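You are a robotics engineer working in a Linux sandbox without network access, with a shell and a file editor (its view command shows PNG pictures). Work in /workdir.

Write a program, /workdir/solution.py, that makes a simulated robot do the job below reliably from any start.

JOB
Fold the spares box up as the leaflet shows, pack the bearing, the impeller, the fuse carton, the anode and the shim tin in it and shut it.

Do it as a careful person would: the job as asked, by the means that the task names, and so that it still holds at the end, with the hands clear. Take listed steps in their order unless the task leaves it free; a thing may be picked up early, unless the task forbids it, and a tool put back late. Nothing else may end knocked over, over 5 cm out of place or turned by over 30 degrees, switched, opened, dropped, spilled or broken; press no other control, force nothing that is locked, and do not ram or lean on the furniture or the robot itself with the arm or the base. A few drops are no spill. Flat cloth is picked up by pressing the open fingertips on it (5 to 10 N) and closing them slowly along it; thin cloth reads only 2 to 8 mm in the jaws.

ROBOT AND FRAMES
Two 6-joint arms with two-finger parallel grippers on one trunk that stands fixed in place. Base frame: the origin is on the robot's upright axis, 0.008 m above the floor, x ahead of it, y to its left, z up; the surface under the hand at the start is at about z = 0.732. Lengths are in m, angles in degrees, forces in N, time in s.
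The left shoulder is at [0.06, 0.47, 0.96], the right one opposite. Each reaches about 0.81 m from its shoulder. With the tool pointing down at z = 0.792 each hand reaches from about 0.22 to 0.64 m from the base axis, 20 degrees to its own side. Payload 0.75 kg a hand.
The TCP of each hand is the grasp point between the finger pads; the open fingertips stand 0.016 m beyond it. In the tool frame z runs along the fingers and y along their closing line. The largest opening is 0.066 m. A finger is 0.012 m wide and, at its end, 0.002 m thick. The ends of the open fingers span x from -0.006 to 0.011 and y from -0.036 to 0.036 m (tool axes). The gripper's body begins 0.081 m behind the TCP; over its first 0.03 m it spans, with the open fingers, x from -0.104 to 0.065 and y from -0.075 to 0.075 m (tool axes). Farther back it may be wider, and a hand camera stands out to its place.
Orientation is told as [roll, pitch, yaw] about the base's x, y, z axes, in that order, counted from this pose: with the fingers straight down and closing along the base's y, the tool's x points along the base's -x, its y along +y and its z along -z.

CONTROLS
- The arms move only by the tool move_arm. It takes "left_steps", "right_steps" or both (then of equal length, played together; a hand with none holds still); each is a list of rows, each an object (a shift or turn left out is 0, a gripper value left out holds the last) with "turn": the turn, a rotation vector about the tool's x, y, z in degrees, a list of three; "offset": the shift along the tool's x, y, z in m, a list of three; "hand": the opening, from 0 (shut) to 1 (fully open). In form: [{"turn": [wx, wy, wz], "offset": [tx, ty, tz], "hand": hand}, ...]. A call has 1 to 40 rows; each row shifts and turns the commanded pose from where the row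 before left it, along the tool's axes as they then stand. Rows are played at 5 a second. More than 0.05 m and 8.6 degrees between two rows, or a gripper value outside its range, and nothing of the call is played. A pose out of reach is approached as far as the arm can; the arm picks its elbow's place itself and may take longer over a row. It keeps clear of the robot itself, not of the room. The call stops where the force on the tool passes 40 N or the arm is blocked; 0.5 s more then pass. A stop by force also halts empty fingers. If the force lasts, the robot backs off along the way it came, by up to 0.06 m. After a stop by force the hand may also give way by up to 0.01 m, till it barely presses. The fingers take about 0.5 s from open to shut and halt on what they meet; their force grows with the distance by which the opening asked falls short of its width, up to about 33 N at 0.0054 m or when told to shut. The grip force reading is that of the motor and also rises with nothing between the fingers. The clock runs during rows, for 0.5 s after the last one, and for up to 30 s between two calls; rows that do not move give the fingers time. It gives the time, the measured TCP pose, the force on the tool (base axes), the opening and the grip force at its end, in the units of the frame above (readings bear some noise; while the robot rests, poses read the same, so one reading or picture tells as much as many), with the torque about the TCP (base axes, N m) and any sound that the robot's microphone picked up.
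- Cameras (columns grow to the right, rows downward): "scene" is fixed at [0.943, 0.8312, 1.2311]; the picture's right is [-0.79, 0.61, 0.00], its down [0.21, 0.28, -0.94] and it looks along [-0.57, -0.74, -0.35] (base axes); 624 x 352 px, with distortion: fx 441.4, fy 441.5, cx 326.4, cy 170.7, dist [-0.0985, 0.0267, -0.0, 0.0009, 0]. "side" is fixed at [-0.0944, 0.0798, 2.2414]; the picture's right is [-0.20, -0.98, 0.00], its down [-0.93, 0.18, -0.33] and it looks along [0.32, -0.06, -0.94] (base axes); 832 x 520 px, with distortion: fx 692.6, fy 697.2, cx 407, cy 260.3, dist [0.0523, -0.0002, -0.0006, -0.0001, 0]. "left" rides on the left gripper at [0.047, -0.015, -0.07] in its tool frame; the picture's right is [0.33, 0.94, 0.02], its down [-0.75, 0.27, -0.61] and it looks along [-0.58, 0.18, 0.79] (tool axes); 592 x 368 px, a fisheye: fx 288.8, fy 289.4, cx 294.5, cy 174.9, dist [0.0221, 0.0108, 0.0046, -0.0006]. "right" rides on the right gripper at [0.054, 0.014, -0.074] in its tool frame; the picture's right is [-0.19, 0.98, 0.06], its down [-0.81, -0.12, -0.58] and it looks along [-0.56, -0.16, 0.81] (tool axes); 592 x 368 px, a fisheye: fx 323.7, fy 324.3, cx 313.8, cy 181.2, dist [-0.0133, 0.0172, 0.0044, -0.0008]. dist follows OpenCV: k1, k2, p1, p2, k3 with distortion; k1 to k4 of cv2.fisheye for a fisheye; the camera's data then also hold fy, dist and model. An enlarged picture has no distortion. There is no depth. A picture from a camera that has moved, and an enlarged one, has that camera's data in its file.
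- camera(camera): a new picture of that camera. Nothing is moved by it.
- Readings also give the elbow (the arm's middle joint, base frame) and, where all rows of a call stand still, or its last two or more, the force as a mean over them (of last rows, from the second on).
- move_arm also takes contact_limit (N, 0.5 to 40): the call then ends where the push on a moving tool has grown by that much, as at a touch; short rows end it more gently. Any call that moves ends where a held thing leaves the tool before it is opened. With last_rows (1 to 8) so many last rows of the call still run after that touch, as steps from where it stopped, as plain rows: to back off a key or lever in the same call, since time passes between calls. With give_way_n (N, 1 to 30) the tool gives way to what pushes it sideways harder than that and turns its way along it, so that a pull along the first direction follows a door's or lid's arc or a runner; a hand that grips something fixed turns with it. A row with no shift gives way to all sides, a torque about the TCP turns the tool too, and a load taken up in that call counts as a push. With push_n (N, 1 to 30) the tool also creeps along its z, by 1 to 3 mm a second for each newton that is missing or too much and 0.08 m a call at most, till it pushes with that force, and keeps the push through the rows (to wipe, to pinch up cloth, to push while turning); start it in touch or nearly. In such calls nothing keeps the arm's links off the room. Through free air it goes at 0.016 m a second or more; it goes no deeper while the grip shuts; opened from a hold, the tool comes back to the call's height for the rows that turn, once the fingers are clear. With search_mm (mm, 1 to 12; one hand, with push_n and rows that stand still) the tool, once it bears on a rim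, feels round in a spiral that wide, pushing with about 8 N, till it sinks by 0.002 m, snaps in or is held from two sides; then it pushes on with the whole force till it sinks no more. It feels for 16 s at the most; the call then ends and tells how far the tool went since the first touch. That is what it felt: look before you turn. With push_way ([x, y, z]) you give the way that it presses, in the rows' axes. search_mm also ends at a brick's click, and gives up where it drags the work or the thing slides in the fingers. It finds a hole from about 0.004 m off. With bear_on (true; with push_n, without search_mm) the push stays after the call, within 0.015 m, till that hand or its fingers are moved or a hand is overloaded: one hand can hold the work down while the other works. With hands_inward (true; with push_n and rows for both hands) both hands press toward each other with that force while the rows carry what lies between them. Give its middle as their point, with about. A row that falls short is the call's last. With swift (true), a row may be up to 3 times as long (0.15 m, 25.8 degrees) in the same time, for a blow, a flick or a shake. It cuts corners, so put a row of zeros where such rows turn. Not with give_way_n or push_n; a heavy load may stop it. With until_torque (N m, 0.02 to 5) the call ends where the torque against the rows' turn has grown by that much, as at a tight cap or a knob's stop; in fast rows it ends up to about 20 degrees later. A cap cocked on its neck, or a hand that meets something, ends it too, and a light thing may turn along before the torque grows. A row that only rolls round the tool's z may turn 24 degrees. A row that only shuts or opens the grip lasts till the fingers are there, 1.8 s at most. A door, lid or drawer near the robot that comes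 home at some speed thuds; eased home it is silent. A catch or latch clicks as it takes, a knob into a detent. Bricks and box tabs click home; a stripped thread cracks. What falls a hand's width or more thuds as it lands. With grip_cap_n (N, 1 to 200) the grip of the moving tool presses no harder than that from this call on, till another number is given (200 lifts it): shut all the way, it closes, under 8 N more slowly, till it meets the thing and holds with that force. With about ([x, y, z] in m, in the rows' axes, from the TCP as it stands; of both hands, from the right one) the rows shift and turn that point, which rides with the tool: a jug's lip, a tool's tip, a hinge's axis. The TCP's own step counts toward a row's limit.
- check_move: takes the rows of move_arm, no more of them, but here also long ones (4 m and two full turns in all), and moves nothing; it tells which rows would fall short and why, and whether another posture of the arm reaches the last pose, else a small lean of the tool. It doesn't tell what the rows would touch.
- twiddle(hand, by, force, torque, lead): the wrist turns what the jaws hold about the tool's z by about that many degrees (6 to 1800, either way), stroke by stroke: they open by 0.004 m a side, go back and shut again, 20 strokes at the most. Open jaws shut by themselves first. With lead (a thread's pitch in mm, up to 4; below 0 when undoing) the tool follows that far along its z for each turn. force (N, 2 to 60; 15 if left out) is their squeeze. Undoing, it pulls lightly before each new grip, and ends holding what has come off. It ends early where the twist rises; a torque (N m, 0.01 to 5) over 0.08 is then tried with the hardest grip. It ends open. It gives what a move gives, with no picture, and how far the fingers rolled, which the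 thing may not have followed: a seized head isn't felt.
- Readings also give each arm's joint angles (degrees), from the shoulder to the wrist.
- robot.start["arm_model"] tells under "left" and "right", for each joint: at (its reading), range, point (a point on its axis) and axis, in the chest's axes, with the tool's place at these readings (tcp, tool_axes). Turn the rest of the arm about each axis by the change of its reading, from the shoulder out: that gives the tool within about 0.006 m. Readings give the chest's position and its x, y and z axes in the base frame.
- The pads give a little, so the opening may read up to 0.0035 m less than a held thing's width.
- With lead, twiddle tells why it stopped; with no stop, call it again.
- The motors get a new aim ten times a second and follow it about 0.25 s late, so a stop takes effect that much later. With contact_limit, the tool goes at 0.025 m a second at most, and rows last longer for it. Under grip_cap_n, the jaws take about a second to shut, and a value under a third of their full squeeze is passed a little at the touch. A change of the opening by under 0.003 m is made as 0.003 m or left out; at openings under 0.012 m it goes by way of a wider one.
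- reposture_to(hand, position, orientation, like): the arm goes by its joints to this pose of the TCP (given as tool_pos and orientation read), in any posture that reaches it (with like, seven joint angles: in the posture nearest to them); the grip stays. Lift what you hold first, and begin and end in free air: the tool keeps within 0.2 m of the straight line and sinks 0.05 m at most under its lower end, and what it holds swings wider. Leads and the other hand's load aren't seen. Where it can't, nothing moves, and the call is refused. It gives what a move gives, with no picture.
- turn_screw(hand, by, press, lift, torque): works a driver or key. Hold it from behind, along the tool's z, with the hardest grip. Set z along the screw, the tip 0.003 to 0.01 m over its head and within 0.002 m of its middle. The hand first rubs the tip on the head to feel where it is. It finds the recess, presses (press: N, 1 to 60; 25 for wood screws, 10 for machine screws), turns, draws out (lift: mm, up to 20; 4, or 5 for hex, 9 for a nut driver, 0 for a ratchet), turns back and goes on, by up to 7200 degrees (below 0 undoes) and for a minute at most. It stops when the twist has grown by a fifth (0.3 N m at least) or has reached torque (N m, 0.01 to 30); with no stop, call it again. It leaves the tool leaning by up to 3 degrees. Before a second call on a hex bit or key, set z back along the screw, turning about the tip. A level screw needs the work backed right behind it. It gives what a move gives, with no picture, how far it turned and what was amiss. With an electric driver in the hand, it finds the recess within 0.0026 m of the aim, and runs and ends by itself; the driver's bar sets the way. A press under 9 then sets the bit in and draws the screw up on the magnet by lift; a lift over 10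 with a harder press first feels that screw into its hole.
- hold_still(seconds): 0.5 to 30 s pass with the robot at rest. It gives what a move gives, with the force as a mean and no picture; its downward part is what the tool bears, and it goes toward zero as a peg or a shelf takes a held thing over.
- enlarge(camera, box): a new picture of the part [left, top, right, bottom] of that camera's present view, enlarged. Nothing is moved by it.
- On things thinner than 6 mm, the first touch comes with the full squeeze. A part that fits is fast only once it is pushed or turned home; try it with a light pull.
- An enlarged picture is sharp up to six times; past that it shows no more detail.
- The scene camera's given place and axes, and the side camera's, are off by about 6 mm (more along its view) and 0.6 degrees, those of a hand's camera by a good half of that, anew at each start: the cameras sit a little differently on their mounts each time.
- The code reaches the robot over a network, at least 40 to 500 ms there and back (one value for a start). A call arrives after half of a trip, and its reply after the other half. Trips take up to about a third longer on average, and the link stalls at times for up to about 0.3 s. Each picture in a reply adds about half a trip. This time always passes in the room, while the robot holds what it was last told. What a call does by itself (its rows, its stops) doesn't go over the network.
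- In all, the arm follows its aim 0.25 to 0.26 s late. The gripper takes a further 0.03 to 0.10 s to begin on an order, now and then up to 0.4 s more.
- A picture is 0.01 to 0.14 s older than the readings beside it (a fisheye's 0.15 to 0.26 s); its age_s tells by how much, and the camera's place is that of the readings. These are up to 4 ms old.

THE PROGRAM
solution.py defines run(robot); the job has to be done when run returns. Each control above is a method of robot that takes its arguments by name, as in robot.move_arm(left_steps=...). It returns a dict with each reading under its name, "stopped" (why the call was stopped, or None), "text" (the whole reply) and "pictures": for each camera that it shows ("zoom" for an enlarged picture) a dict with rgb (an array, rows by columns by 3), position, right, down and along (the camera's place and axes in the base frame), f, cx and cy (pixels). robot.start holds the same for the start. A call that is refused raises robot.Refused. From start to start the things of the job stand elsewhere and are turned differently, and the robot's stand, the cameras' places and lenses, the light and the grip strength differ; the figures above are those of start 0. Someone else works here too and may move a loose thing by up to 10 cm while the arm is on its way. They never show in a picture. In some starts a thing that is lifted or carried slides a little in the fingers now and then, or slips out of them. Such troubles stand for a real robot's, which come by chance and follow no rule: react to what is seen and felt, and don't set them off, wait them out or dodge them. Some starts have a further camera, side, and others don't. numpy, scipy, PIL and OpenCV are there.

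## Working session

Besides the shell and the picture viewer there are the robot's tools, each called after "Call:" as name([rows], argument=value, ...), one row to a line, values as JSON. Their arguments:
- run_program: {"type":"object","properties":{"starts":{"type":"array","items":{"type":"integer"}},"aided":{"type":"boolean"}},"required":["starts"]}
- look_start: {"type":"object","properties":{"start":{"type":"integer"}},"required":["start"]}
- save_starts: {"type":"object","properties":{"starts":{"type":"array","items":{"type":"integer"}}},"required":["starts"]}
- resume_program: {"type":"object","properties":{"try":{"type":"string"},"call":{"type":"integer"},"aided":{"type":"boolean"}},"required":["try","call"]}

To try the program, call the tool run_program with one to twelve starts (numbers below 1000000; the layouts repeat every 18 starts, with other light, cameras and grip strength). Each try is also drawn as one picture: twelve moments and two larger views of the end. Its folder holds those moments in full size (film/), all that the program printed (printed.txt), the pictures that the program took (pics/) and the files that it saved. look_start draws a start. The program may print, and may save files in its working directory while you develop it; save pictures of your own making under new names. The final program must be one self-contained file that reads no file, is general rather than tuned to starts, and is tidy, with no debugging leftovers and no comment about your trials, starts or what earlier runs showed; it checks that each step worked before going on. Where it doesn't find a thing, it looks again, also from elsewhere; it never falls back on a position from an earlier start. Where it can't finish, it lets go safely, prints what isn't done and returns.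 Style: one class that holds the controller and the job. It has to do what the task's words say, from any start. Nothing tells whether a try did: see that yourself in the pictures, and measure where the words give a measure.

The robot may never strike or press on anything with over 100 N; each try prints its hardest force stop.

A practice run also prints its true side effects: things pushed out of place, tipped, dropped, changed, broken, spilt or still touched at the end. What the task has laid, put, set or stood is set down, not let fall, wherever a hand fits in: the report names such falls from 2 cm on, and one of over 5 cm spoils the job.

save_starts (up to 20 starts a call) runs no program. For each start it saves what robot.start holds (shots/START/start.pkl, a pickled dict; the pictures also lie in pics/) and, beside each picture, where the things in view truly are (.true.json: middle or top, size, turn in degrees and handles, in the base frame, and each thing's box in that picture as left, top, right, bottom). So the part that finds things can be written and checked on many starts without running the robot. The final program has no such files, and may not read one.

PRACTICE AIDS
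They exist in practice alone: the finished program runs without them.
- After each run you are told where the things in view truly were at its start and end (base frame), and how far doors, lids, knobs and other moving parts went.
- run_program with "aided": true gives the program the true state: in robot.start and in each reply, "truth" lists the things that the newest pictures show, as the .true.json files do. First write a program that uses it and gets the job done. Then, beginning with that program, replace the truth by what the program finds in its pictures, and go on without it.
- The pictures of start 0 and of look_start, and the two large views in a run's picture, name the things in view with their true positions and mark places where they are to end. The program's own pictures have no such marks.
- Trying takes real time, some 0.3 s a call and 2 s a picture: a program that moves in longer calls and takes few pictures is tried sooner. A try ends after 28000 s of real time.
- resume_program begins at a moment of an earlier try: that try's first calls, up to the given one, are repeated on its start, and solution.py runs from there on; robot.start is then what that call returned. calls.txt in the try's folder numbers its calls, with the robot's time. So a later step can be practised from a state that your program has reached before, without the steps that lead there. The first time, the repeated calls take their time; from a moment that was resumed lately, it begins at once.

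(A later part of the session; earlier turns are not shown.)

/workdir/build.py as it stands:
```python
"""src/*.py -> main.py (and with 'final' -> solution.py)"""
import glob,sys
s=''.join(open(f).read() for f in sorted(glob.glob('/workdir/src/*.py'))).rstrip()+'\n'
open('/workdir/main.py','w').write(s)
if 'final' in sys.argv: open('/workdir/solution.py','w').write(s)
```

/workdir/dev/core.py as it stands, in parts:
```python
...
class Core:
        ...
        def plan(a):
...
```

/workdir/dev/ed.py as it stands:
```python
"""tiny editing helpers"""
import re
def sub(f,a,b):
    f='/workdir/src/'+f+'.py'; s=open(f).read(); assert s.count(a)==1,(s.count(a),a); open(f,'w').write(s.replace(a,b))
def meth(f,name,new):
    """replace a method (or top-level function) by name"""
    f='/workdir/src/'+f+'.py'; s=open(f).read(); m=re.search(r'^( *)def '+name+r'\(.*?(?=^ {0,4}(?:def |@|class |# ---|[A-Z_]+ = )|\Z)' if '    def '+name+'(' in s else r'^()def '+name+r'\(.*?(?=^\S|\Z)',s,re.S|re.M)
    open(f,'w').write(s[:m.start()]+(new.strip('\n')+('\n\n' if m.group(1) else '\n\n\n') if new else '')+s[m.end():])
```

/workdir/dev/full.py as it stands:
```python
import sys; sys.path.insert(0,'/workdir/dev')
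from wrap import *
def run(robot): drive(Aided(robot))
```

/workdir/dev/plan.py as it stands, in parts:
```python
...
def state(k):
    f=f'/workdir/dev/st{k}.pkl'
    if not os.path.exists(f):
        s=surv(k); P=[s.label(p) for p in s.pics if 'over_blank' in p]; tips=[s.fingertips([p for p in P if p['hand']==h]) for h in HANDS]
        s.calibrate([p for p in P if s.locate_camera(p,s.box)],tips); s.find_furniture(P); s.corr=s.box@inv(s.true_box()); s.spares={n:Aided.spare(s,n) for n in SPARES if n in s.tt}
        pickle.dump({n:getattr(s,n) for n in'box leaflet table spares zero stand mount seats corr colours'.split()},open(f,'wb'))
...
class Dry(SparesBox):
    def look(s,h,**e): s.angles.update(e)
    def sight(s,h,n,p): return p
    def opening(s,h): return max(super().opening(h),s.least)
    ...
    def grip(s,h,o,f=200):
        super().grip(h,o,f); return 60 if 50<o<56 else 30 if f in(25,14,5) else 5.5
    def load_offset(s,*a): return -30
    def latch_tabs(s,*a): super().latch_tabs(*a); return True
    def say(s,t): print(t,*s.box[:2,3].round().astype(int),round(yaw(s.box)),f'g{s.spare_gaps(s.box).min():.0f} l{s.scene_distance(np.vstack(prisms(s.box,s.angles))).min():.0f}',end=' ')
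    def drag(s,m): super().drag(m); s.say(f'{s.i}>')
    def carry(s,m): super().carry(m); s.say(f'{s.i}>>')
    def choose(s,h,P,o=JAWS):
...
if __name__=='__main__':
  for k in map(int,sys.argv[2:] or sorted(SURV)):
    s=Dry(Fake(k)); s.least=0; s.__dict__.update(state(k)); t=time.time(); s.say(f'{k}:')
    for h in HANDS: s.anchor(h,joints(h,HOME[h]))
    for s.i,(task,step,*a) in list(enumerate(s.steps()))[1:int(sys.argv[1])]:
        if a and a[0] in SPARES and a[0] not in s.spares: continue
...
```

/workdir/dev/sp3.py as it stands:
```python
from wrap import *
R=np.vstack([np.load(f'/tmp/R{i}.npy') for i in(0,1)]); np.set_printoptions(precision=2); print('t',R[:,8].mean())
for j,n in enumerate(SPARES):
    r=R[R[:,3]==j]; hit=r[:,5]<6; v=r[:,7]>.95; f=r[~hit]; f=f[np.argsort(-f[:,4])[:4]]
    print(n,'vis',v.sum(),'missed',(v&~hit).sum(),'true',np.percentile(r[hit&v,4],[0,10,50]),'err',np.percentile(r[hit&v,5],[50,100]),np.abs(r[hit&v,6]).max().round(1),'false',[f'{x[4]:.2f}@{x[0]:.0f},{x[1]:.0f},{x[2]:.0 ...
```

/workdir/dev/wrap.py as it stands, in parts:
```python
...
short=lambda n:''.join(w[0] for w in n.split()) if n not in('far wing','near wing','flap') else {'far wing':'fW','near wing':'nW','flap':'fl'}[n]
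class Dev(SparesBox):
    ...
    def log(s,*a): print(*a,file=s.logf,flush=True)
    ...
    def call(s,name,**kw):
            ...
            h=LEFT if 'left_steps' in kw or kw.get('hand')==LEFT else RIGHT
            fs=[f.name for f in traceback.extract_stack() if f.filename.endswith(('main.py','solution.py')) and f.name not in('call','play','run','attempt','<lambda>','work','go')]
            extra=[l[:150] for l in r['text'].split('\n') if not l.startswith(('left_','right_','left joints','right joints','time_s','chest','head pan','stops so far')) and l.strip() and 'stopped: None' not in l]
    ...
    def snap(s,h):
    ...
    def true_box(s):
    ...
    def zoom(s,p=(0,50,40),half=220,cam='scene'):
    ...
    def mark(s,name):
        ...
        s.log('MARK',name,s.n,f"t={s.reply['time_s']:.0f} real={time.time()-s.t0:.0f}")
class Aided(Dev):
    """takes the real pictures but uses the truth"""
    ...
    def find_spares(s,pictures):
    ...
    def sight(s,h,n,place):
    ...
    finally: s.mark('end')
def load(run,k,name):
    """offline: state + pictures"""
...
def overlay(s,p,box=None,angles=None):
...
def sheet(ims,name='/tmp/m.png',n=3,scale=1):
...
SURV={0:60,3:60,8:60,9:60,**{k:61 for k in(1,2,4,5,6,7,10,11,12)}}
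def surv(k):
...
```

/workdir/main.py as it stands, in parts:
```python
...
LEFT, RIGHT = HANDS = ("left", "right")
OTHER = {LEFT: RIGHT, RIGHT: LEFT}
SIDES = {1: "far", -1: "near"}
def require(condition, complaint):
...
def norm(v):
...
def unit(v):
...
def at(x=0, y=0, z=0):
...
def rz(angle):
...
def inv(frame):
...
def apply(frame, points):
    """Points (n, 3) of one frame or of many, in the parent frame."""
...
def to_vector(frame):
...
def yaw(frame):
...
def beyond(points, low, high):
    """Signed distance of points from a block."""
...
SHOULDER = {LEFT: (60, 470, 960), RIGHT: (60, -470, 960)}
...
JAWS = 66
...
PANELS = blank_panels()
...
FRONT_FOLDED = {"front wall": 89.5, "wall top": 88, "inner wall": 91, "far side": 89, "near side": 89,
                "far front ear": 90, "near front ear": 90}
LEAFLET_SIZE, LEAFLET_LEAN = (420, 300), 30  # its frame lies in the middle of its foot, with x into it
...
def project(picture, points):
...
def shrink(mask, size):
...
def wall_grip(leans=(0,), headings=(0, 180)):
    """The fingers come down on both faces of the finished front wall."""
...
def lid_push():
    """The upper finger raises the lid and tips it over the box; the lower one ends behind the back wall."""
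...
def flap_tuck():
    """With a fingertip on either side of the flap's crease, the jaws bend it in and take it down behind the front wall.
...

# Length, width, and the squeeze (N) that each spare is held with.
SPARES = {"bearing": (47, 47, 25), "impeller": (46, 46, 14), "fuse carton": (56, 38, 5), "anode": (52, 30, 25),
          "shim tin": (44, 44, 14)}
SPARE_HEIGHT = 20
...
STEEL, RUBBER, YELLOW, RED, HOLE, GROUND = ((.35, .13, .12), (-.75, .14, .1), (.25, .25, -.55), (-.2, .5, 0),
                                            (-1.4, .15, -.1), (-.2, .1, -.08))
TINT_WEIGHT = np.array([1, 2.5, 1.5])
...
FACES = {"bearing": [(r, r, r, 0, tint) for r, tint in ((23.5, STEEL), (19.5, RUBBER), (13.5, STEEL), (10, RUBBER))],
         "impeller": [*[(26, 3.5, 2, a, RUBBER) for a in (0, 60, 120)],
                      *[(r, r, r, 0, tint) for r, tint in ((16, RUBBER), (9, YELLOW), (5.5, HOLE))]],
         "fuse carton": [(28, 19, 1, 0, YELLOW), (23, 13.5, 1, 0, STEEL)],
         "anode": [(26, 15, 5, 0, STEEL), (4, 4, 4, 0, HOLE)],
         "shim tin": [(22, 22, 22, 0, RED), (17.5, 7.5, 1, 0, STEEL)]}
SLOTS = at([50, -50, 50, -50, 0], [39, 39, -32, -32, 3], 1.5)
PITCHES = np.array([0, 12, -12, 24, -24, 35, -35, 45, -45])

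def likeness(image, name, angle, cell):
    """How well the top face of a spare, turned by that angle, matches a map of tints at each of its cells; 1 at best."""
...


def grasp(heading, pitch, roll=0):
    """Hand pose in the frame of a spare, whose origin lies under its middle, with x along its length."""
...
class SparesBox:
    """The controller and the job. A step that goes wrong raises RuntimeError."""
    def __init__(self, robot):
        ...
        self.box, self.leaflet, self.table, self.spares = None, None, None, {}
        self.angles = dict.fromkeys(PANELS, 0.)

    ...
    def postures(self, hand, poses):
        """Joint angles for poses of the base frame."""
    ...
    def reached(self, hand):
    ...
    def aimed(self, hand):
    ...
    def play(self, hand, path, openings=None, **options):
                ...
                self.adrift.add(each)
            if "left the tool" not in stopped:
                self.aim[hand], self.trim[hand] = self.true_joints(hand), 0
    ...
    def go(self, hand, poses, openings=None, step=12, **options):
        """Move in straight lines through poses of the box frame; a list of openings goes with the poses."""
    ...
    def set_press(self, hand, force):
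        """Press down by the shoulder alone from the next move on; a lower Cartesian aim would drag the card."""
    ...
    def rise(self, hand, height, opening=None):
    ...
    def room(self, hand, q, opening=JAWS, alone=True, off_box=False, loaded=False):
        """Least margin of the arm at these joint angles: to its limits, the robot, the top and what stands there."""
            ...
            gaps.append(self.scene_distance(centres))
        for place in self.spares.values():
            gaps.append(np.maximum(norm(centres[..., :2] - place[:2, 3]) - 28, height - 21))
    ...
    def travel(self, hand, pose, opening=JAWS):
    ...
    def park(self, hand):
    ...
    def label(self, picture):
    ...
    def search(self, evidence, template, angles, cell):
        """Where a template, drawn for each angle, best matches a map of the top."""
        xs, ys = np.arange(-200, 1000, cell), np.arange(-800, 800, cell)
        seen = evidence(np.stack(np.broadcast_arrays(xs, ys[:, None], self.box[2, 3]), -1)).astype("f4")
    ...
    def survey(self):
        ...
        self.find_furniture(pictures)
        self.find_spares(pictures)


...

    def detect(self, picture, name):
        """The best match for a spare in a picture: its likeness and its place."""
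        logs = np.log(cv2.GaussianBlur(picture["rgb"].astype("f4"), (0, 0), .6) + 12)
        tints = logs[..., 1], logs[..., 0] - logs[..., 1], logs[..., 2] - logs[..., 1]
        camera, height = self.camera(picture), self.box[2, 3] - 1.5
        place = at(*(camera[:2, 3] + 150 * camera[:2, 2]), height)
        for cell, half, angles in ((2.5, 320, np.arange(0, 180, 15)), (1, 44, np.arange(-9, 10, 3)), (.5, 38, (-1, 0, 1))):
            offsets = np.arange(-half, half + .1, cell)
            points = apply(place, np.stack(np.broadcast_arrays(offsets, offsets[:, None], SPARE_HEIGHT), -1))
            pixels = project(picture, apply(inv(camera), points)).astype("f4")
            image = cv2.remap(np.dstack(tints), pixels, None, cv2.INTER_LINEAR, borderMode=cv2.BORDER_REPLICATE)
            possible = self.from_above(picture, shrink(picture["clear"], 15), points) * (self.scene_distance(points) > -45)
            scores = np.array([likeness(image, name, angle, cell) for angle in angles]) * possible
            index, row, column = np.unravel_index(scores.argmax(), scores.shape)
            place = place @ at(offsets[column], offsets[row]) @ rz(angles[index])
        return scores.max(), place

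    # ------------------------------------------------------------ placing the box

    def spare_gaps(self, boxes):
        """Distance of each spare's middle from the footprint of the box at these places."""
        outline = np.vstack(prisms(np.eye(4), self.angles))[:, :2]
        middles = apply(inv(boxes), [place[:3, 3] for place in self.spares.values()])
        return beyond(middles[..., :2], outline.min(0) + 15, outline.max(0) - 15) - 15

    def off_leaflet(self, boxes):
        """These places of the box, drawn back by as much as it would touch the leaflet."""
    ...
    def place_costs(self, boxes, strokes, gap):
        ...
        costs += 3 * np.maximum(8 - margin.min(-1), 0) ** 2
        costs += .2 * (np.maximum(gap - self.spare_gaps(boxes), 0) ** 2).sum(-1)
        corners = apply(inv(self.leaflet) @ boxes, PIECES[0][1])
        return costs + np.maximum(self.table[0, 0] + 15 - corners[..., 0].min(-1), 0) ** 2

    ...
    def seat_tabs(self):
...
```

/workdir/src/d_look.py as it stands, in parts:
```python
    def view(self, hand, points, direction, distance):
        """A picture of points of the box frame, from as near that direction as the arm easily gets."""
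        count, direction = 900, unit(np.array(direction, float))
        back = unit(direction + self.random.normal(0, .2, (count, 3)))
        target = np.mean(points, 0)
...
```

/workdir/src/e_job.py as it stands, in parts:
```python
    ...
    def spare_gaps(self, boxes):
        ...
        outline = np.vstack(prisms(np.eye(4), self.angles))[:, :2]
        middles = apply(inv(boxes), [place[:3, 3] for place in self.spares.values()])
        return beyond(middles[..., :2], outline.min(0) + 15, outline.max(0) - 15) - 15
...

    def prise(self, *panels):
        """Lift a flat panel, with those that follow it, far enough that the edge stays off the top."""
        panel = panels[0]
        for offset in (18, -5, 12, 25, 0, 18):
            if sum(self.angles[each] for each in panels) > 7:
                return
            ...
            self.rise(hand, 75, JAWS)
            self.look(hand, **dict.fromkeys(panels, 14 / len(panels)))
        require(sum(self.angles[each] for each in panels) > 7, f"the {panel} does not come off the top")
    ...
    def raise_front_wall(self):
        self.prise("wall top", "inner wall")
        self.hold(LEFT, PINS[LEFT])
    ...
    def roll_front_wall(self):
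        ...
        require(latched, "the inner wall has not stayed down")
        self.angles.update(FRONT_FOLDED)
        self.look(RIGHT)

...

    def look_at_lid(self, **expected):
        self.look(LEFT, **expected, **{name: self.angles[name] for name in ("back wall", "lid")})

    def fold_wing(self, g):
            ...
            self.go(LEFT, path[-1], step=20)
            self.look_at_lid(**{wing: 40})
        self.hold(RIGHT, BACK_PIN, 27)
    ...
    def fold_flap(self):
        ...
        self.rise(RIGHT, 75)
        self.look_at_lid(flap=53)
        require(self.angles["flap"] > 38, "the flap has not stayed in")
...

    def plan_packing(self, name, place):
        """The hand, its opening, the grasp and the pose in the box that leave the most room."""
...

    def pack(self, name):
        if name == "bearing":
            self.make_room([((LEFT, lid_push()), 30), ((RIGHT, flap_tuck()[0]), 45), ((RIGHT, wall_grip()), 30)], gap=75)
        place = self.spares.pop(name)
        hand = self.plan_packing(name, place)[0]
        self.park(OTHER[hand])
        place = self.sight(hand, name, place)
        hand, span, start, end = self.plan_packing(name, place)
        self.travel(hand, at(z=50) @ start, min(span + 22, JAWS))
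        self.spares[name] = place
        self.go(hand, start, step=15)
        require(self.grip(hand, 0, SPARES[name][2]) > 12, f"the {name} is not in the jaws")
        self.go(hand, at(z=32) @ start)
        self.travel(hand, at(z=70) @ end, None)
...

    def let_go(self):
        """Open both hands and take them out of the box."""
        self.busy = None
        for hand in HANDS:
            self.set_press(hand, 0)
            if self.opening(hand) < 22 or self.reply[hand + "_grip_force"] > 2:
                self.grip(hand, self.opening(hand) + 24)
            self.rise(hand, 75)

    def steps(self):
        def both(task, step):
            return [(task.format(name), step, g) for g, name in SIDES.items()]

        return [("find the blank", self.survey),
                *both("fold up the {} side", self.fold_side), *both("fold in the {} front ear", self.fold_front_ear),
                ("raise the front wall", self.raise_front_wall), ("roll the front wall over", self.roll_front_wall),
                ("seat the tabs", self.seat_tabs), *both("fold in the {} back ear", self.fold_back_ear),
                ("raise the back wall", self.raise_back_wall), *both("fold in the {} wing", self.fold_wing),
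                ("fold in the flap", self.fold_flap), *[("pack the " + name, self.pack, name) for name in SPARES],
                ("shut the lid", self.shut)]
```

```bash
cd /workdir/dev; cat > e_.py <<'EOF'
from ed import *
meth('a_strokes','likeness','''
def likeness(image, name, angle, cell, foot):
    """How well a spare, turned by that angle, matches a map of tints at each of its cells; 1 at best.

    Its darker sides show between its top face and where its foot appears.
    """
    offsets = cell * np.arange(-(42 // cell), 42 // cell + 1)
    points = np.stack(np.broadcast_arrays(offsets, offsets[:, None], 0), -1)
    face, mask = np.zeros(points.shape) + GROUND, np.zeros(points.shape[:2])
    for depth, (length, width, radius, direction, tint) in product(np.linspace(1, 0, 6), FACES[name]):
        half = np.array([length, width]) - radius
        distance = beyond(apply(rz(-angle - direction), points - depth * foot)[..., :2], -half, half) - radius
        face += np.clip(.5 - distance / 3, 0, 1)[..., None] * (tint - face - (.7 * (depth > 0), 0, 0))
        mask = np.maximum(mask, np.clip(3 - distance / 2, 0, 1))
    mask /= mask.sum()
    face = (face - np.tensordot(mask, face, 2)) * TINT_WEIGHT
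    image = cv2.GaussianBlur((image * TINT_WEIGHT).astype("f4"), (0, 0), 1 / cell)
    common = sum(cv2.filter2D(image[..., i], -1, mask * face[..., i]) for i in range(3))
    variance = cv2.filter2D((image ** 2).sum(2), -1, mask) - (cv2.filter2D(image, -1, mask) ** 2).sum(2)
    return 2 * common / (variance + np.sum(mask * (face ** 2).sum(2)))
''')
sub('a_strokes','(26, 3.5, 2, a, RUBBER)','(26, 2.3, 2, a, RUBBER)')
sub('a_strokes','((16, RUBBER)','((15, RUBBER)')
sub('a_strokes','(-.2, .1, -.08))','(-.1, .06, -.04))')
meth('d_look','detect','''
    def detect(self, picture, name):
        """The best match for a spare in a picture: its likeness and its place."""
        logs = np.log(cv2.GaussianBlur(picture["rgb"].astype("f4"), (0, 0), .6) + 15)
        tints = np.dstack([logs[..., 1], logs[..., 0] - logs[..., 1], logs[..., 2] - logs[..., 1]])
        camera = self.camera(picture)
        place, foot = at(*(camera[:2, 3] + 150 * camera[:2, 2]), self.box[2, 3] - 1.5), np.zeros(3)
        for cell, half, angles in ((2.5, 320, range(0, 180, 15)), (1.2, 50, range(-28, 29, 4)), (.7, 44, (-2, 0, 2))):
            offsets = np.arange(-half, half + .1, cell)
            points = apply(place, np.stack(np.broadcast_arrays(offsets, offsets[:, None], SPARE_HEIGHT), -1))
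            pixels = project(picture, apply(inv(camera), points)).astype("f4")
            image = cv2.remap(tints, pixels, None, cv2.INTER_LINEAR, borderMode=cv2.BORDER_REPLICATE)
            possible = self.from_above(picture, shrink(picture["clear"], 15), points)
            x, y, _ = np.moveaxis(apply(inv(self.leaflet), points), -1, 0)
            possible *= (x < np.where(np.abs(y) < LEAFLET_SIZE[0] / 2, 0, 260)) & (np.abs(y) < 640)
            scores = np.array([likeness(image, name, angle, cell, foot) for angle in angles]) * possible
            index, row, column = np.unravel_index(scores.argmax(), scores.shape)
            place = place @ at(offsets[column], offsets[row]) @ rz(angles[index])
            eye = (inv(place) @ camera)[:3, 3]
            foot = eye * SPARE_HEIGHT / eye[2]
            if scores.max() < .25:
                break
        return scores.max(), place
''')
EOF
python3 e_.py; cd ..; python3 build.py; cd dev;export OMP_NUM_THREADS=1;(python3 sp2.py 0 &  python3 sp2.py 1; wait); python3 sp3.py
```

```text
t 0.5535158693054576
bearing vis 19 missed 0 true [0.6  0.71 0.78] err [1.47 2.45] 0.0 false ['0.47@66,6,24 d242 (-446,-58)', '0.44@61,11,25 d697 (-86,390)', '0.44@61,5,23 d496 (-390,-195)', '0.43@61,6,25 d259 (-442,-28)']
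impeller vis 30 missed 0 true [0.7  0.73 0.8 ] err [1.96 3.67] 2.0 false ['0.35@62,13,23 d70 (44,304)', '0.25@61,2,29 d675 (-388,-44)', '0.24@66,14,25 d193 (84,-220)', '0.23@61,12,29 d320 (-358,-310)']
fuse carton vis 27 missed 0 true [0.77 0.83 0.87] err [1.75 3.74] 1.2 false ['0.59@61,4,30 d8 (20,-317)', '0.56@60,8,24 d11 (73,315)', '0.53@60,9,29 d16 (58,-331)', '0.49@61,6,20 d264 (-378,-192)']
anode vis 28 missed 0 true [0.7  0.78 0.87] err [1.87 5.32] 1.3 false ['0.64@61,5,25 d638 (-455,190)', '0.62@62,13,29 d561 (-452,-383)', '0.61@61,1,29 d789 (-499,-216)', '0.60@62,13,24 d526 (-9,192)']
shim tin vis 24 missed 0 true [0.66 0.73 0.85] err [1.78 2.81] 1.8 false ['0.46@66,9,30 d800 (44,-348)', '0.46@61,6,24 d546 (-120,-205)', '0.46@66,6,23 d546 (-119,-205)', '0.45@61,4,30 d621 (16,-321)']
```

```bash
cd /workdir/dev; cat > e_.py <<'EOF'
from ed import *
import re
sub('d_look','''            possible *= (x < np.where(np.abs(y) < LEAFLET_SIZE[0] / 2, 0, 260)) & (np.abs(y) < 640)
''','')
sub('d_look','''            x, y, _ = np.moveaxis(apply(inv(self.leaflet), points), -1, 0)
''','')
sub('d_look','shrink(picture["clear"], 15), points)','shrink(picture["clear"], 15), points) * self.on_top(points)')
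sub('d_look','self.random.normal(0, .2, (count, 3))','self.random.normal(0, np.linspace(.1, .45, count), (3, count)).T')
sub('d_look','count, direction = 900,','count, direction = 1500,')
sub('d_look','''    def detect(''','''    def on_top(self, points, margin=0):
        """Whether points lie over the open part of the top, in front of the leaflet or beside it."""
        x, y, _ = np.moveaxis(apply(inv(self.leaflet), points), -1, 0)
        depth = np.where(np.abs(y) < LEAFLET_SIZE[0] / 2 + 12 + margin, -12, 260)
        return (x > self.table[0, 0] + margin) & (x < depth - margin) & (y > self.table[0, 1] + margin) & (y < 600 - margin)

    def detect(''')
open('/workdir/src/d_look.py','a').write('''    def spot(self, pictures, name):
        """Note where a spare is, if one of the pictures shows it."""
        score, place = max((self.detect(picture, name) for picture in pictures), key=lambda match: match[0])
        if score > .62:
            self.spares[name] = place
        return score > .62

    def seek(self, names, near, pictures=()):
        """Look the top over, beginning near a place, till these spares are found."""
        unseen = apply(self.leaflet, list(product(range(-330, 200, 45), range(-540, 560, 45), [SPARE_HEIGHT])))
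        unseen, names = unseen[self.on_top(unseen, 15)], list(names)
        while True:
            names = [name for name in names if not (pictures and self.spot(pictures, name))]
            for picture in pictures:
                eye = self.camera(picture)[:3, 3]
                rings = unseen[:, None] + apply(rz(np.arange(0, 360, 45)), [(35, 0, 0)])[:, 0]
                whole = self.from_above(picture, picture["clear"], rings).min(1) > .5
                unseen = unseen[~whole | (norm((unseen - eye)[:, :2]) > .7 * (eye - unseen)[:, 2])]
            if not names or not len(unseen):
                return not names
            first = unseen[norm(unseen - near[:3, 3]).argmin()]
            hand = LEFT if first[1] > 0 else RIGHT
            homeward = (SHOULDER[hand] - first) * (1, 1, 0)
            direction = unit(homeward) * np.clip(norm(homeward) / 350 - 1.2, 0, .9) + (0, 0, 1)
            self.park(OTHER[hand])
            patch = apply(inv(self.box), unseen[norm(unseen - first) < 125])
            pictures = [self.view(hand, patch, direction @ self.box[:3, :3], 270)]
            unseen = unseen[norm(unseen - first) > 50]

''')
sub('c_see','        self.find_spares(pictures)\n','        self.seek(SPARES, self.box, pictures[:8])\n')
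sub('a_strokes','''# Length, width, and the squeeze (N) that each spare is held with.
SPARES = {"bearing": (47, 47, 25), "impeller": (46, 46, 14), "fuse carton": (56, 38, 5), "anode": (52, 30, 25),
          "shim tin": (44, 44, 14)}''','''# Length, width, the least turn that leaves each spare the same to the jaws, and the squeeze (N) that it is held with.
SPARES = {"bearing": (47, 47, 20, 25), "impeller": (44, 44, 60, 14), "fuse carton": (56, 38, 180, 5),
          "anode": (52, 30, 180, 25), "shim tin": (44, 44, 20, 14)}''')
sub('b_motion','''        self.angles = dict''','''        self.packed, self.load = {}, None  # places of spares in the box's frame, and the spare in the jaws
        self.angles = dict''')
sub('b_motion','if "left the tool" not in stopped:','if self.load or "left the tool" not in stopped:')
sub('b_motion','for place in self.spares.values():','for place in [*self.spares.values(), *(self.box @ slot for slot in self.packed.values())]:')
f='/workdir/src/e_job.py'; s=open(f).read()
s=re.sub(r'self\.look\((\w+), \*\*\{',r'self.look(\1, {',s)
s=s.replace('self.look_at_lid(**{','self.look_at_lid({').replace('self.look_at_lid(flap=53)','self.look_at_lid({"flap": 53})')
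s=s.replace('''    def look_at_lid(self, **expected):
        self.look(LEFT, **expected, **{name: self.angles[name] for name in ("back wall", "lid")})''','''    def look_at_lid(self, expected):
        self.look(LEFT, {**expected, **{name: self.angles[name] for name in ("back wall", "lid")}})''')
s=s.replace('''    def prise(self, *panels):
        """Lift a flat panel, with those that follow it, far enough that the edge stays off the top."""
        panel = panels[0]
''','''    def prise(self, panel):
        """Lift a flat panel far enough that its edge stays off the top."""
''').replace('sum(self.angles[each] for each in panels) > 7','self.angles[panel] > 7').replace('self.look(hand, **dict.fromkeys(panels, 14 / len(panels)))','self.look(hand, {panel: 14})').replace('self.prise("wall top", "inner wall")','self.prise("wall top")')
s=s.replace('''        self.look(RIGHT, {"front wall": 45, "wall top": 15})
''','''        self.angles["wall top"] = max(self.angles["wall top"], 17)
        self.look(RIGHT, {"front wall": 40})
''')
s=s.replace('''        self.angles.update(FRONT_FOLDED)
        self.look(RIGHT)''','''        self.angles.update(FRONT_FOLDED)
        self.look(RIGHT)''')
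open(f,'w').write(s)
meth('e_job','plan_packing','''
    def plan_transfer(self, name, targets):
        """The merit, hand, width, grasp and last pose with which a spare is best taken to one of these places."""
        (length, width, period, _), place = SPARES[name], self.spares.pop(name)
        above, plans = at(z=np.array([8, 60])), []
        for hand, pitch, span in product(HANDS, PITCHES, {width, length}):
            headings, rolls = np.array(list(product(range(90 * (span > width), 360, period), (0, 10, -10, 20, -20)))).T
            starts = inv(self.box) @ place @ grasp(headings, pitch, rolls)
            rooms = self.margins(hand, above @ starts[:, None], self.box, min(span + 22, JAWS), off_box=True)
            rooms = np.minimum(rooms, 12) - .5 * np.abs(rolls) + .01 * rooms
            ends = (targets[:, None] @ grasp(np.arange(0, 360, 15), pitch)).reshape(-1, 4, 4)
            fits = self.margins(hand, above @ ends[:, None], self.box, span + 6, off_box=True)
            fits = np.minimum(fits, 5) + .02 * fits - np.linspace(0, 4, len(ends))
            merit = rooms.max() + 1.5 * fits.max() - abs(pitch) / 8 - 12 * (span > width)
            plans.append((merit, hand, span, starts[rooms.argmax()], ends[fits.argmax()]))
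        self.spares[name] = place
        return max(plans, key=lambda plan: plan[0])

    def hover(self, name, targets):
        """Bring a hand over a spare, following it if it is moved meanwhile; gives the plan that then holds."""
        period, place = SPARES[name][2], self.box
        for _ in range(5):
            require(name in self.spares or self.seek([name], place), f"the {name} is not to be seen")
            _, hand, span, start, end = self.plan_transfer(name, targets)
            self.park(OTHER[hand])
            self.travel(hand, at(z=30) @ start @ at(z=50))
            place = self.spares.pop(name)
            if self.spot([self.label(self.snap(hand))], name):
                shift = inv(place) @ self.spares[name]
                angle = (yaw(shift) + period / 2) % period - period / 2
                if norm(shift[:3, 3]) < 10 and abs(angle) <= 10:
                    own = inv(self.box) @ place
                    return hand, span, own @ at(*shift[:3, 3]) @ rz(angle) @ inv(own) @ start, end
        raise RuntimeError(f"the {name} does not stay in sight")

    def transfer(self, name, targets):
        """Pick a spare up and set it down at one of these places of the box frame; gives the hand that did it."""
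        hand, span, start, end = self.hover(name, targets)
        self.go(hand, at(z=26) @ start, min(span + 22, JAWS), step=20, grip_cap_n=200)
        start = at(*(self.aimed(hand) - self.reached(hand))[:2, 3]) @ start
        self.go(hand, start)
        del self.spares[name]
        try:
            width = self.grip(hand, 0, SPARES[name][3])
            require(span - 16 < width < span + 9, f"the {name} is not in the jaws")
            self.load = name
            self.go(hand, at(z=32) @ start)
            self.travel(hand, at(z=72) @ end, None)
            self.go(hand, [at(z=12) @ end, at(z=-2) @ end])
            require(self.opening(hand) > width - 12, f"the {name} has slipped out")
        except RuntimeError:
            self.let_go()
            self.seek([name], self.box @ self.aimed(hand))
            raise
        self.load = None
        self.grip(hand, self.opening(hand) + 9)
        self.go(hand, [end @ at(z=12), at(z=65) @ end], step=20)
        self.spares[name] = at(*(self.box @ end @ at(z=7))[:2, 3], self.box[2, 3])
        return hand
''')
meth('e_job','pack','''
    def pack(self, name):
        self.let_go()
        if not self.packed or self.spare_gaps(self.box).min(initial=99) < 45:
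            self.make_room([((LEFT, lid_push()), 30), ((RIGHT, flap_tuck()[0]), 45), ((RIGHT, wall_grip()), 30)], gap=75)
        free = [slot for slot in SLOTS if all(norm((slot - other)[:2, 3]) > 45 for other in self.packed.values())]
        hand = self.transfer(name, np.array(free[:-1] or [SLOTS[-1]]))
        self.spot(self.look(hand), name)
        place = inv(self.box) @ self.spares[name]
        require((np.abs(place[:2, 3]) < (85, 70)).all(), f"the {name} is not in the box")
        self.packed[name] = place
        del self.spares[name]
''')
meth('b_motion','merits','''
    def margins(self, hand, paths, boxes, opening=JAWS, **context):
        """Least margin of each path (choices, poses) with the box at each place."""
        q = self.postures(hand, boxes[..., None, None, :, :] @ paths)
        wraps = np.abs(np.diff(q, axis=-2)).max((-1, -2), initial=0) > 150
        return np.minimum(self.room(hand, q, opening, **context).min(-1), 25) - 100 * wraps

    def merits(self, hand, paths, boxes, opening=JAWS, **context):
        return self.margins(hand, paths, boxes, opening, **context) - np.linspace(0, 5, len(paths))
''')
sub('e_job','apply(inv(boxes), [place[:3, 3] for place in self.spares.values()])','apply(inv(boxes), np.reshape([place[:3, 3] for place in self.spares.values()], (-1, 3)))')
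meth('e_job','let_go','''
    def let_go(self):
        """Set down a spare that is held, open both hands and take them out of the box."""
        self.busy, load, self.load = None, self.load, None
        for hand in HANDS:
            self.set_press(hand, 0)
            if load and 15 < self.opening(hand) < 60:
                with suppress(RuntimeError):
                    self.go(hand, at(z=5 - self.aimed(hand)[2, 3]) @ self.aimed(hand), contact_limit=18)
            if load or self.opening(hand) < 22 or self.reply[hand + "_grip_force"] > 2:
                self.grip(hand, self.opening(hand) + 24)
            self.rise(hand, 75)
''')
meth('e_job','steps','''
    def steps(self):
        """What is to be done, the panels that it may move, and how."""
        def both(task, panels, step):
            return [(task.format(name), [panel.format(name) for panel in panels], step, g) for g, name in SIDES.items()]

        front, lid = ["front wall", "wall top", "inner wall", "far side", "near side"], ["back wall", "lid"]
        return [("find the blank", None, self.survey),
                *both("fold up the {} side", ["{} side", "{} front ear", "{} back ear"], self.fold_side),
                *both("fold in the {} front ear", ["{} front ear", "{} side"], self.fold_front_ear),
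                ("raise the front wall", front[:2], self.raise_front_wall),
                ("roll the front wall over", front, self.roll_front_wall), ("seat the tabs", [], self.seat_tabs),
                *both("fold in the {} back ear", ["{} back ear"], self.fold_back_ear),
                ("raise the back wall", [*lid, "flap"], self.raise_back_wall),
                *both("fold in the {} wing", ["{} wing", *lid], self.fold_wing),
                ("fold in the flap", ["flap", *lid], self.fold_flap),
                *[("pack the " + name, [], self.pack, name) for name in SPARES],
                ("shut the lid", [*lid, "flap", "far wing", "near wing"], self.shut)]

    def attempt(self, panels, step, *arguments):
        """Try a step a few times, looking at the box anew after each failure."""
        for retry in range(4):
            try:
                if retry:
                    self.let_go()
                if retry and panels is not None:
                    self.look(LEFT if "lid" in panels else RIGHT, {name: self.angles[name] for name in panels})
                step(*arguments)
                return True
            except (RuntimeError, self.robot.Refused) as trouble:
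                self.report(trouble)
        return False

    def report(self, trouble):
        print("Trouble:", trouble)

    def work(self):
        steps = self.steps()
        while steps and self.attempt(*steps[0][1:]):
            steps.pop(0)
        for action in (self.let_go, lambda: self.park(RIGHT), lambda: self.park(LEFT)):
            self.attempt(None, action)
        print("Not done: " + "; ".join(step[0] for step in steps) if steps else "The box is packed and shut.")


def run(robot):
    SparesBox(robot).work()
''')
s=open('wrap.py').read(); a=s.index('class Aided'); b=s.index('def load(')
s=s[:a]+'''    def report(s,e): s.log('FAIL',s.i,e); print(s.i,str(e)[:45]); s.zoom()
    def spare(s,n): t=s.tt[n]; return s.corr@at(*1000*np.array(t['centre'][:2]),s.box[2,3]-1.5)@rz(t['yaw'])
    def seek(s,names,*a):
        if s.tt and not hasattr(s,'corr'): s.call('hold_still',seconds=.5); s.corr=s.box@inv(s.true_box())
        n=len(s.pics); r=super().seek(names,*a); s.log('SEEK',r,len(s.pics)-n,list(s.spares)); return r
    def detect(s,p,n):
        sc,pl=super().detect(p,n)
        if sc>.55 or s.i: s.log(f"DET {n} {sc:.2f}",(inv(s.spare(n))@pl)[:2,3].round() if n in s.tt else '',f"pic{p['n']}")
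        return sc,pl
    def estimate(s,P,exp):
        P[0].update(exp=dict(exp),count=len(P)); t=time.time(); q=super().estimate(P,exp); e=to_vector(inv(s.corr@s.true_box())@s.box)[[0,1,5]].round().astype(int) if s.tt else ''
        s.log(f'{s.n} LOOK q{q:.2f} {time.time()-t:.0f}s',e,' '.join(f"{short(n)}{s.angles[n]:.0f}/{s.true.get(n,0):.0f}" for n in PANELS if n in exp or abs(s.angles[n]-s.true.get(n,s.angles[n]))>10)); return q
def drive(s,first=0,last=99):
    try:
        for s.i,(task,*step) in list(enumerate(s.steps()))[first:last]:
            if not s.attempt(*step): print('gave up'); return
            s.mark(f's{s.i}')
        if last>19: s.let_go(); s.park(RIGHT); s.park(LEFT); print('DONE')
    except Exception: s.log(traceback.format_exc()); print(traceback.format_exc()[-200:])
    finally: s.mark('end')
'''+s[b:]
s=s.replace("'attempt','<lambda>','work','go')","'attempt','<lambda>','work','go','<genexpr>')")
open('wrap.py','w').write(s)
s=open('plan.py').read().replace('Aided.spare','Dev.spare').replace("def look(s,h,**e): s.angles.update(e)\n    def sight(s,h,n,p): return p","def look(s,h,e={}): s.angles.update(e)\n    def snap(s,h): pass\n    def label(s,p): pass\n    def spot(s,P,n):\n        if P: s.spares[n]=s.was\n        return True\n    def plan_transfer(s,n,t):\n        p=super().plan_transfer(n,t); s.was=s.spares[n]; s.span=p[2]; print(f'{n[0]}{p[1][0].upper()}{p[0]:.0f}',end=' '); return p").replace('30 if f in(25,14,5)','s.span-10 if f in(25,14,5) and s.i>13')
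open('plan.py','w').write(s)
EOF
python3 e_.py; cd ..; python3 build.py; cd dev; sed -i 's/Aided(robot)/Dev(robot)/' full.py; cat > t.py <<'EOF'
from wrap import *
s=load(66,15,'end'); print(len(s.pics),s.box[:3,3],yaw(s.box)); s.table=None; P=[s.label(p) for p in s.pics[:8]]
f=s.find_leaflet(P); print(f[:3,3],yaw(f)); s.leaflet=f; print(s.tt['leaflet'])
ims=[]
for p in P:
    blue = s.tints(p)[0][..., 2]; m=p["clear"] & ~p["top"] & ~p["card"] & (blue > 1.2 * np.median(blue[p["top"]])); im=overlay(s,p); im[m]=im[m]*[1,.5,1]; im[p['top']]=im[p['top']]*[.5,1,1]; ims.append(im)
sheet(ims,n=4,scale=.7)
EOF
rm /tmp/m.png; python3 t.py
```

```text
30 [432.1 -96.5 741.6] 5.405653159521036
[607.   82.  741.6] 5.0
{'name': 'leaflet', 'centre': [0.718, -0.102, 0.868], 'size': [0.42, 0.193, 0.265], 'yaw': -87.0, 'tilt': 0, 'foot_top_z': [0.735, 1.001]}
```

View /tmp/m.png

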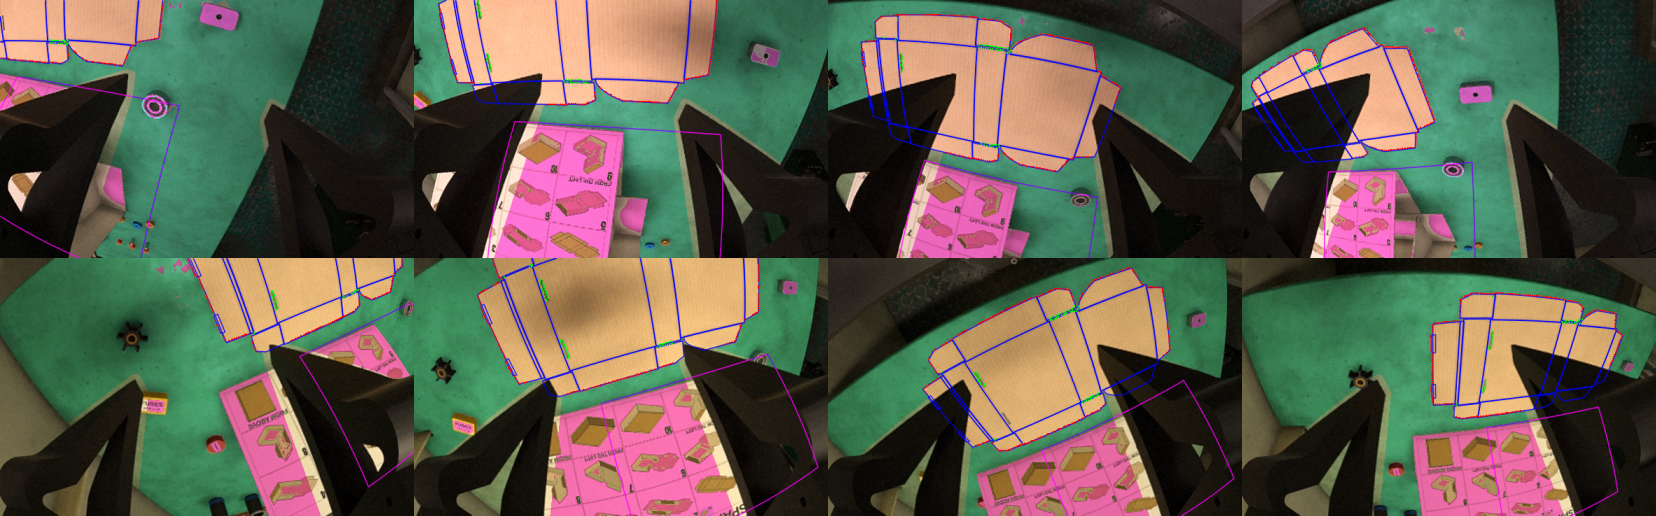

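```bash
cd /workdir/dev; cat > e_.py <<'EOF'
from ed import *
sub('c_see','np.arange(-200, 1000, cell)','np.arange(-250, 1200, cell)')
sub('e_job','''        costs += .2 * (np.maximum(gap - self.spare_gaps(boxes), 0) ** 2).sum(-1)
''','''        costs += .2 * (np.maximum(gap - self.spare_gaps(boxes), 0) ** 2).sum(-1)
        costs += (self.overlaps(boxes) ** 2).sum(-1)
''')
sub('e_job','''    def off_leaflet(''','''    def overlaps(self, boxes):
        """How deeply the box would run into each spare on its way to these places."""
        move = inv(self.box) @ boxes
        stages = [self.box @ at(share * move[..., 0, 3], share * move[..., 1, 3]) @ rz(share * yaw(move))
                  for share in (.25, .5, .75, 1)]
        return np.maximum(np.minimum(self.spare_gaps(self.box), 20) - self.spare_gaps(np.array(stages)).min(0), 0)

    def off_leaflet(''')
s=open('plan.py').read()
s=s.replace("    if not os.path.exists(f):\n","""    if k in(13,14):
        s=load({13:62,14:66}[k],k,'s0'); return {n:getattr(s,n) for n in'box leaflet table spares zero stand mount corr colours'.split()}
    if not os.path.exists(f):
""").replace("s=surv(k); P=","s=surv(k) if k<15 else load(66,15,'end'); s.table=None; P=").replace("s.find_furniture(P);","s.find_furniture(P); s.fresh=s.true;").replace("s.spare_gaps(s.box).min()","s.spare_gaps(s.box).min(initial=999)")
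s=s.replace("def drag(s,m): super()","def drag(s,m): s.ov(m); super()").replace("def carry(s,m): super()","def ov(s,m):\n        o=s.overlaps(s.box@m).max(initial=0)\n        if o>3: print(f'OV{o:.0f}',end=' ')\n    def seat_tabs(s): pass\n    def carry(s,m): s.ov(m); super()").replace("sorted(SURV)","range(16)")
open('plan.py','w').write(s)
EOF
python3 e_.py; cd ..; python3 build.py; cd dev; export OMP_NUM_THREADS=1;(timeout 560 python3 plan.py 20 0 1 2 3 4 5 6 15 > /tmp/a.txt 2>&1 & timeout 560 python3 plan.py 20 7 8 9 10 11 12 13 14 > /tmp/b.txt 2>&1; wait); cat /tmp/a.txt /tmp/b.txt | cut -c1-420
```

```text
0: 318 -247 -1 g16 l14 Traceback (most recent call last):
  File "/workdir/dev/plan.py", line 46, in <module>
    try: step(*a)
         ~~~~^^^^
TypeError: 'list' object is not callable
7: 348 -158 2 g56 l1 Traceback (most recent call last):
  File "/workdir/dev/plan.py", line 46, in <module>
    try: step(*a)
         ~~~~^^^^
TypeError: 'list' object is not callable
```

```bash
cd /workdir/dev; sed -i 's/(task,step,\*a) in/(task,_,step,*a) in/' plan.py; export OMP_NUM_THREADS=1;(timeout 570 python3 plan.py 20 0 1 2 3 4 5 6 15 > /tmp/a.txt 2>&1 & timeout 570 python3 plan.py 20 7 8 9 10 11 12 13 14 > /tmp/b.txt 2>&1; wait); cat /tmp/a.txt /tmp/b.txt | cut -c1-420
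```

```text
0: 318 -247 -1 g16 l14 1> 303 -222 -1 g45 l29 [2r -3] 2>> 395 -99 -6 g72 l5 3>> 388 -61 -3 g32 l8 [3r -7] [6r -7] bL-1 iR18 fR14 aR17 sL17 T734 cpu21
1: 328 -113 26 g58 l28 1> 340 -115 26 g52 l17 2>> 352 -106 28 g54 l28 OV35 8>> 337 -89 -1 g-14 l25 8>> 339 -85 -4 g-14 l15 [8l 1] [9l -6] [9l -7] [12l -1] bR18 iR18 fL15 aL16 sR20 T701 cpu30
2: 391 -65 29 g101 l57 1> 371 -44 29 g129 l61 3>> 374 -34 21 g117 l35 8>> 381 -71 13 g104 l5 [8l 0] 9>> 380 -71 12 g104 l5 [9l -8] [9l -1] [10l 1] !! 12  the left hand 14>> 404 -76 22 g187 l94 bL15 iL10 fR18 aR-5 Traceback (most recent call last):
  File "/workdir/main.py", line 1595, in transfer
    require(self.opening(hand) > width - 12, f"the {name} has slipped out")
    ~~~~~~~^^^^^^^^^^^^^^^^^^^^^^^^^^^^^^^^^^^^^^^^^^^^^^^^^^^^^^^^^^^^^^^^
  File "/workdir/main.py", line 24, in require
    raise RuntimeError(complaint)
RuntimeError: the anode has slipped out

During handling of the above exception, another exception occurred:

Traceback (most recent call last):
  File "/workdir/dev/plan.py", line 46, in <module>
    try: step(*a)
         ~~~~^^^^
  File "/workdir/main.py", line 1611, in pack
    hand = self.transfer(name, np.array(free[:-1] or [SLOTS[-1]]))
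  File "/workdir/main.py", line 1598, in transfer
    self.seek([name], self.box @ self.aimed(hand))
    ~~~~~~~~~^^^^^^^^^^^^^^^^^^^^^^^^^^^^^^^^^^^^^
  File "/workdir/main.py", line 1221, in seek
    pictures = [self.view(hand, patch, direction @ self.box[:3, :3], 270)]
                ~~~~~~~~~^^^^^^^^^^^^^^^^^^^^^^^^^^^^^^^^^^^^^^^^^^^^^^^^
  File "/workdir/main.py", line 1093, in view
    poses = cameras @ inv(self.lenses[hand]["seat"])
                          ~~~~~~~~~~~^^^^^^
KeyError: 'right'
7: 348 -158 2 g56 l1 1> 332 -161 2 g53 l15 [2r 2] 2>> 392 -94 -1 g31 l4 3>> 375 -109 3 g53 l9 [3r -6] [6r -2] 8>> 353 -80 0 g20 l47 [9l -2] bL17 iL16 fR20 aR14 sR20 T727 cpu25
8: 251 -145 -4 g58 l40 1> 285 -133 -4 g44 l13 OV6 [2r -5] 2>> 351 -110 -12 g14 l7 !! 2 the right hand OV26 [3r -5] 3>> 335 -82 -1 g-12 l4 OV35 3>> 321 40 17 g-16 l3 4>> 318 43 18 g-11 l3 [4r -4] !! 6 the right hand OV34 8>> 327 -92 -6 g1 l29 OV8 9>> 329 -90 -6 g-2 l28 !! 9  the left hand [10l -1] !! 10 does not reach !! 11  the left hand !! 12  the left hand !! 13  the left hand 14>> 326 -172 1 g75 l10 bR20 iL17 fL1 
9: 378 -106 20 g60 l3 1> 365 -121 20 g69 l17 2>> 361 -124 24 g69 l43 8>> 363 -68 0 g33 l11 [8l 0] [9l 1] 14>> 350 -88 -3 g110 l60 bR18 iR19 fR16 aL16 sL13 T696 cpu16
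10: 298 -155 4 g26 l51 2>> 357 -153 21 g30 l4 [3r -7] 4>> 344 -148 26 g33 l4 [6r -5] OV33 8>> 312 -101 -8 g-10 l16 [8l 0] OV7 9>> 313 -100 -8 g-11 l16 !! 9  the left hand [10l -0] !! 10 does not reach !! 11  the left hand !! 12  the left hand !! 13  the left hand 14>> 286 -185 -6 g74 l38 bR18 iL10 fR20 aR17 sL7 [19r 1] T645 cpu38
11: 346 -138 10 g46 l3 2>> 388 -121 6 g42 l4 [3r -8] 8>> 332 -83 -9 g19 l15 [9l -1] bR16 iL19 fR20 aL16 sR18 T720 cpu24
12: 371 -60 36 g20 l53 1> 410 -35 36 g23 l12 [1l -2] 2>> 411 -56 41 g33 l46 3>> 376 -57 25 g32 l30 8>> 354 -91 11 g62 l5 9>> 353 -92 10 g63 l5 !! 9  the left hand [10l -2] !! 12  the left hand 14>> 386 -80 15 g107 l75 bL17 iR14 fR19 aL15 sR20 T705 cpu37
13: 337 -234 -3 g62 l53 1> 322 -212 -3 g69 l67 2>> 352 -209 29 g120 l23 4>> 348 -190 27 g139 l29 8>> 351 -78 2 g23 l87 [9l -4] bR18 iL12 fR16 aR18 sL14 T749 cpu19
14: 349 -218 30 g42 l-4 [1r -3] 2>> 351 -211 28 g39 l14 4>> 352 -195 28 g31 l12 OV93 8>> 298 -106 -10 g-73 l50 OV30 8>> 375 2 -21 g-68 l22 [8l -2] 9>> 397 32 -18 g-62 l41 [9l -2] [9l 1] 14>> 403 -179 -1 g74 l11 bL1 iR19 fR20 aR19 sR0 T803 cpu35
```

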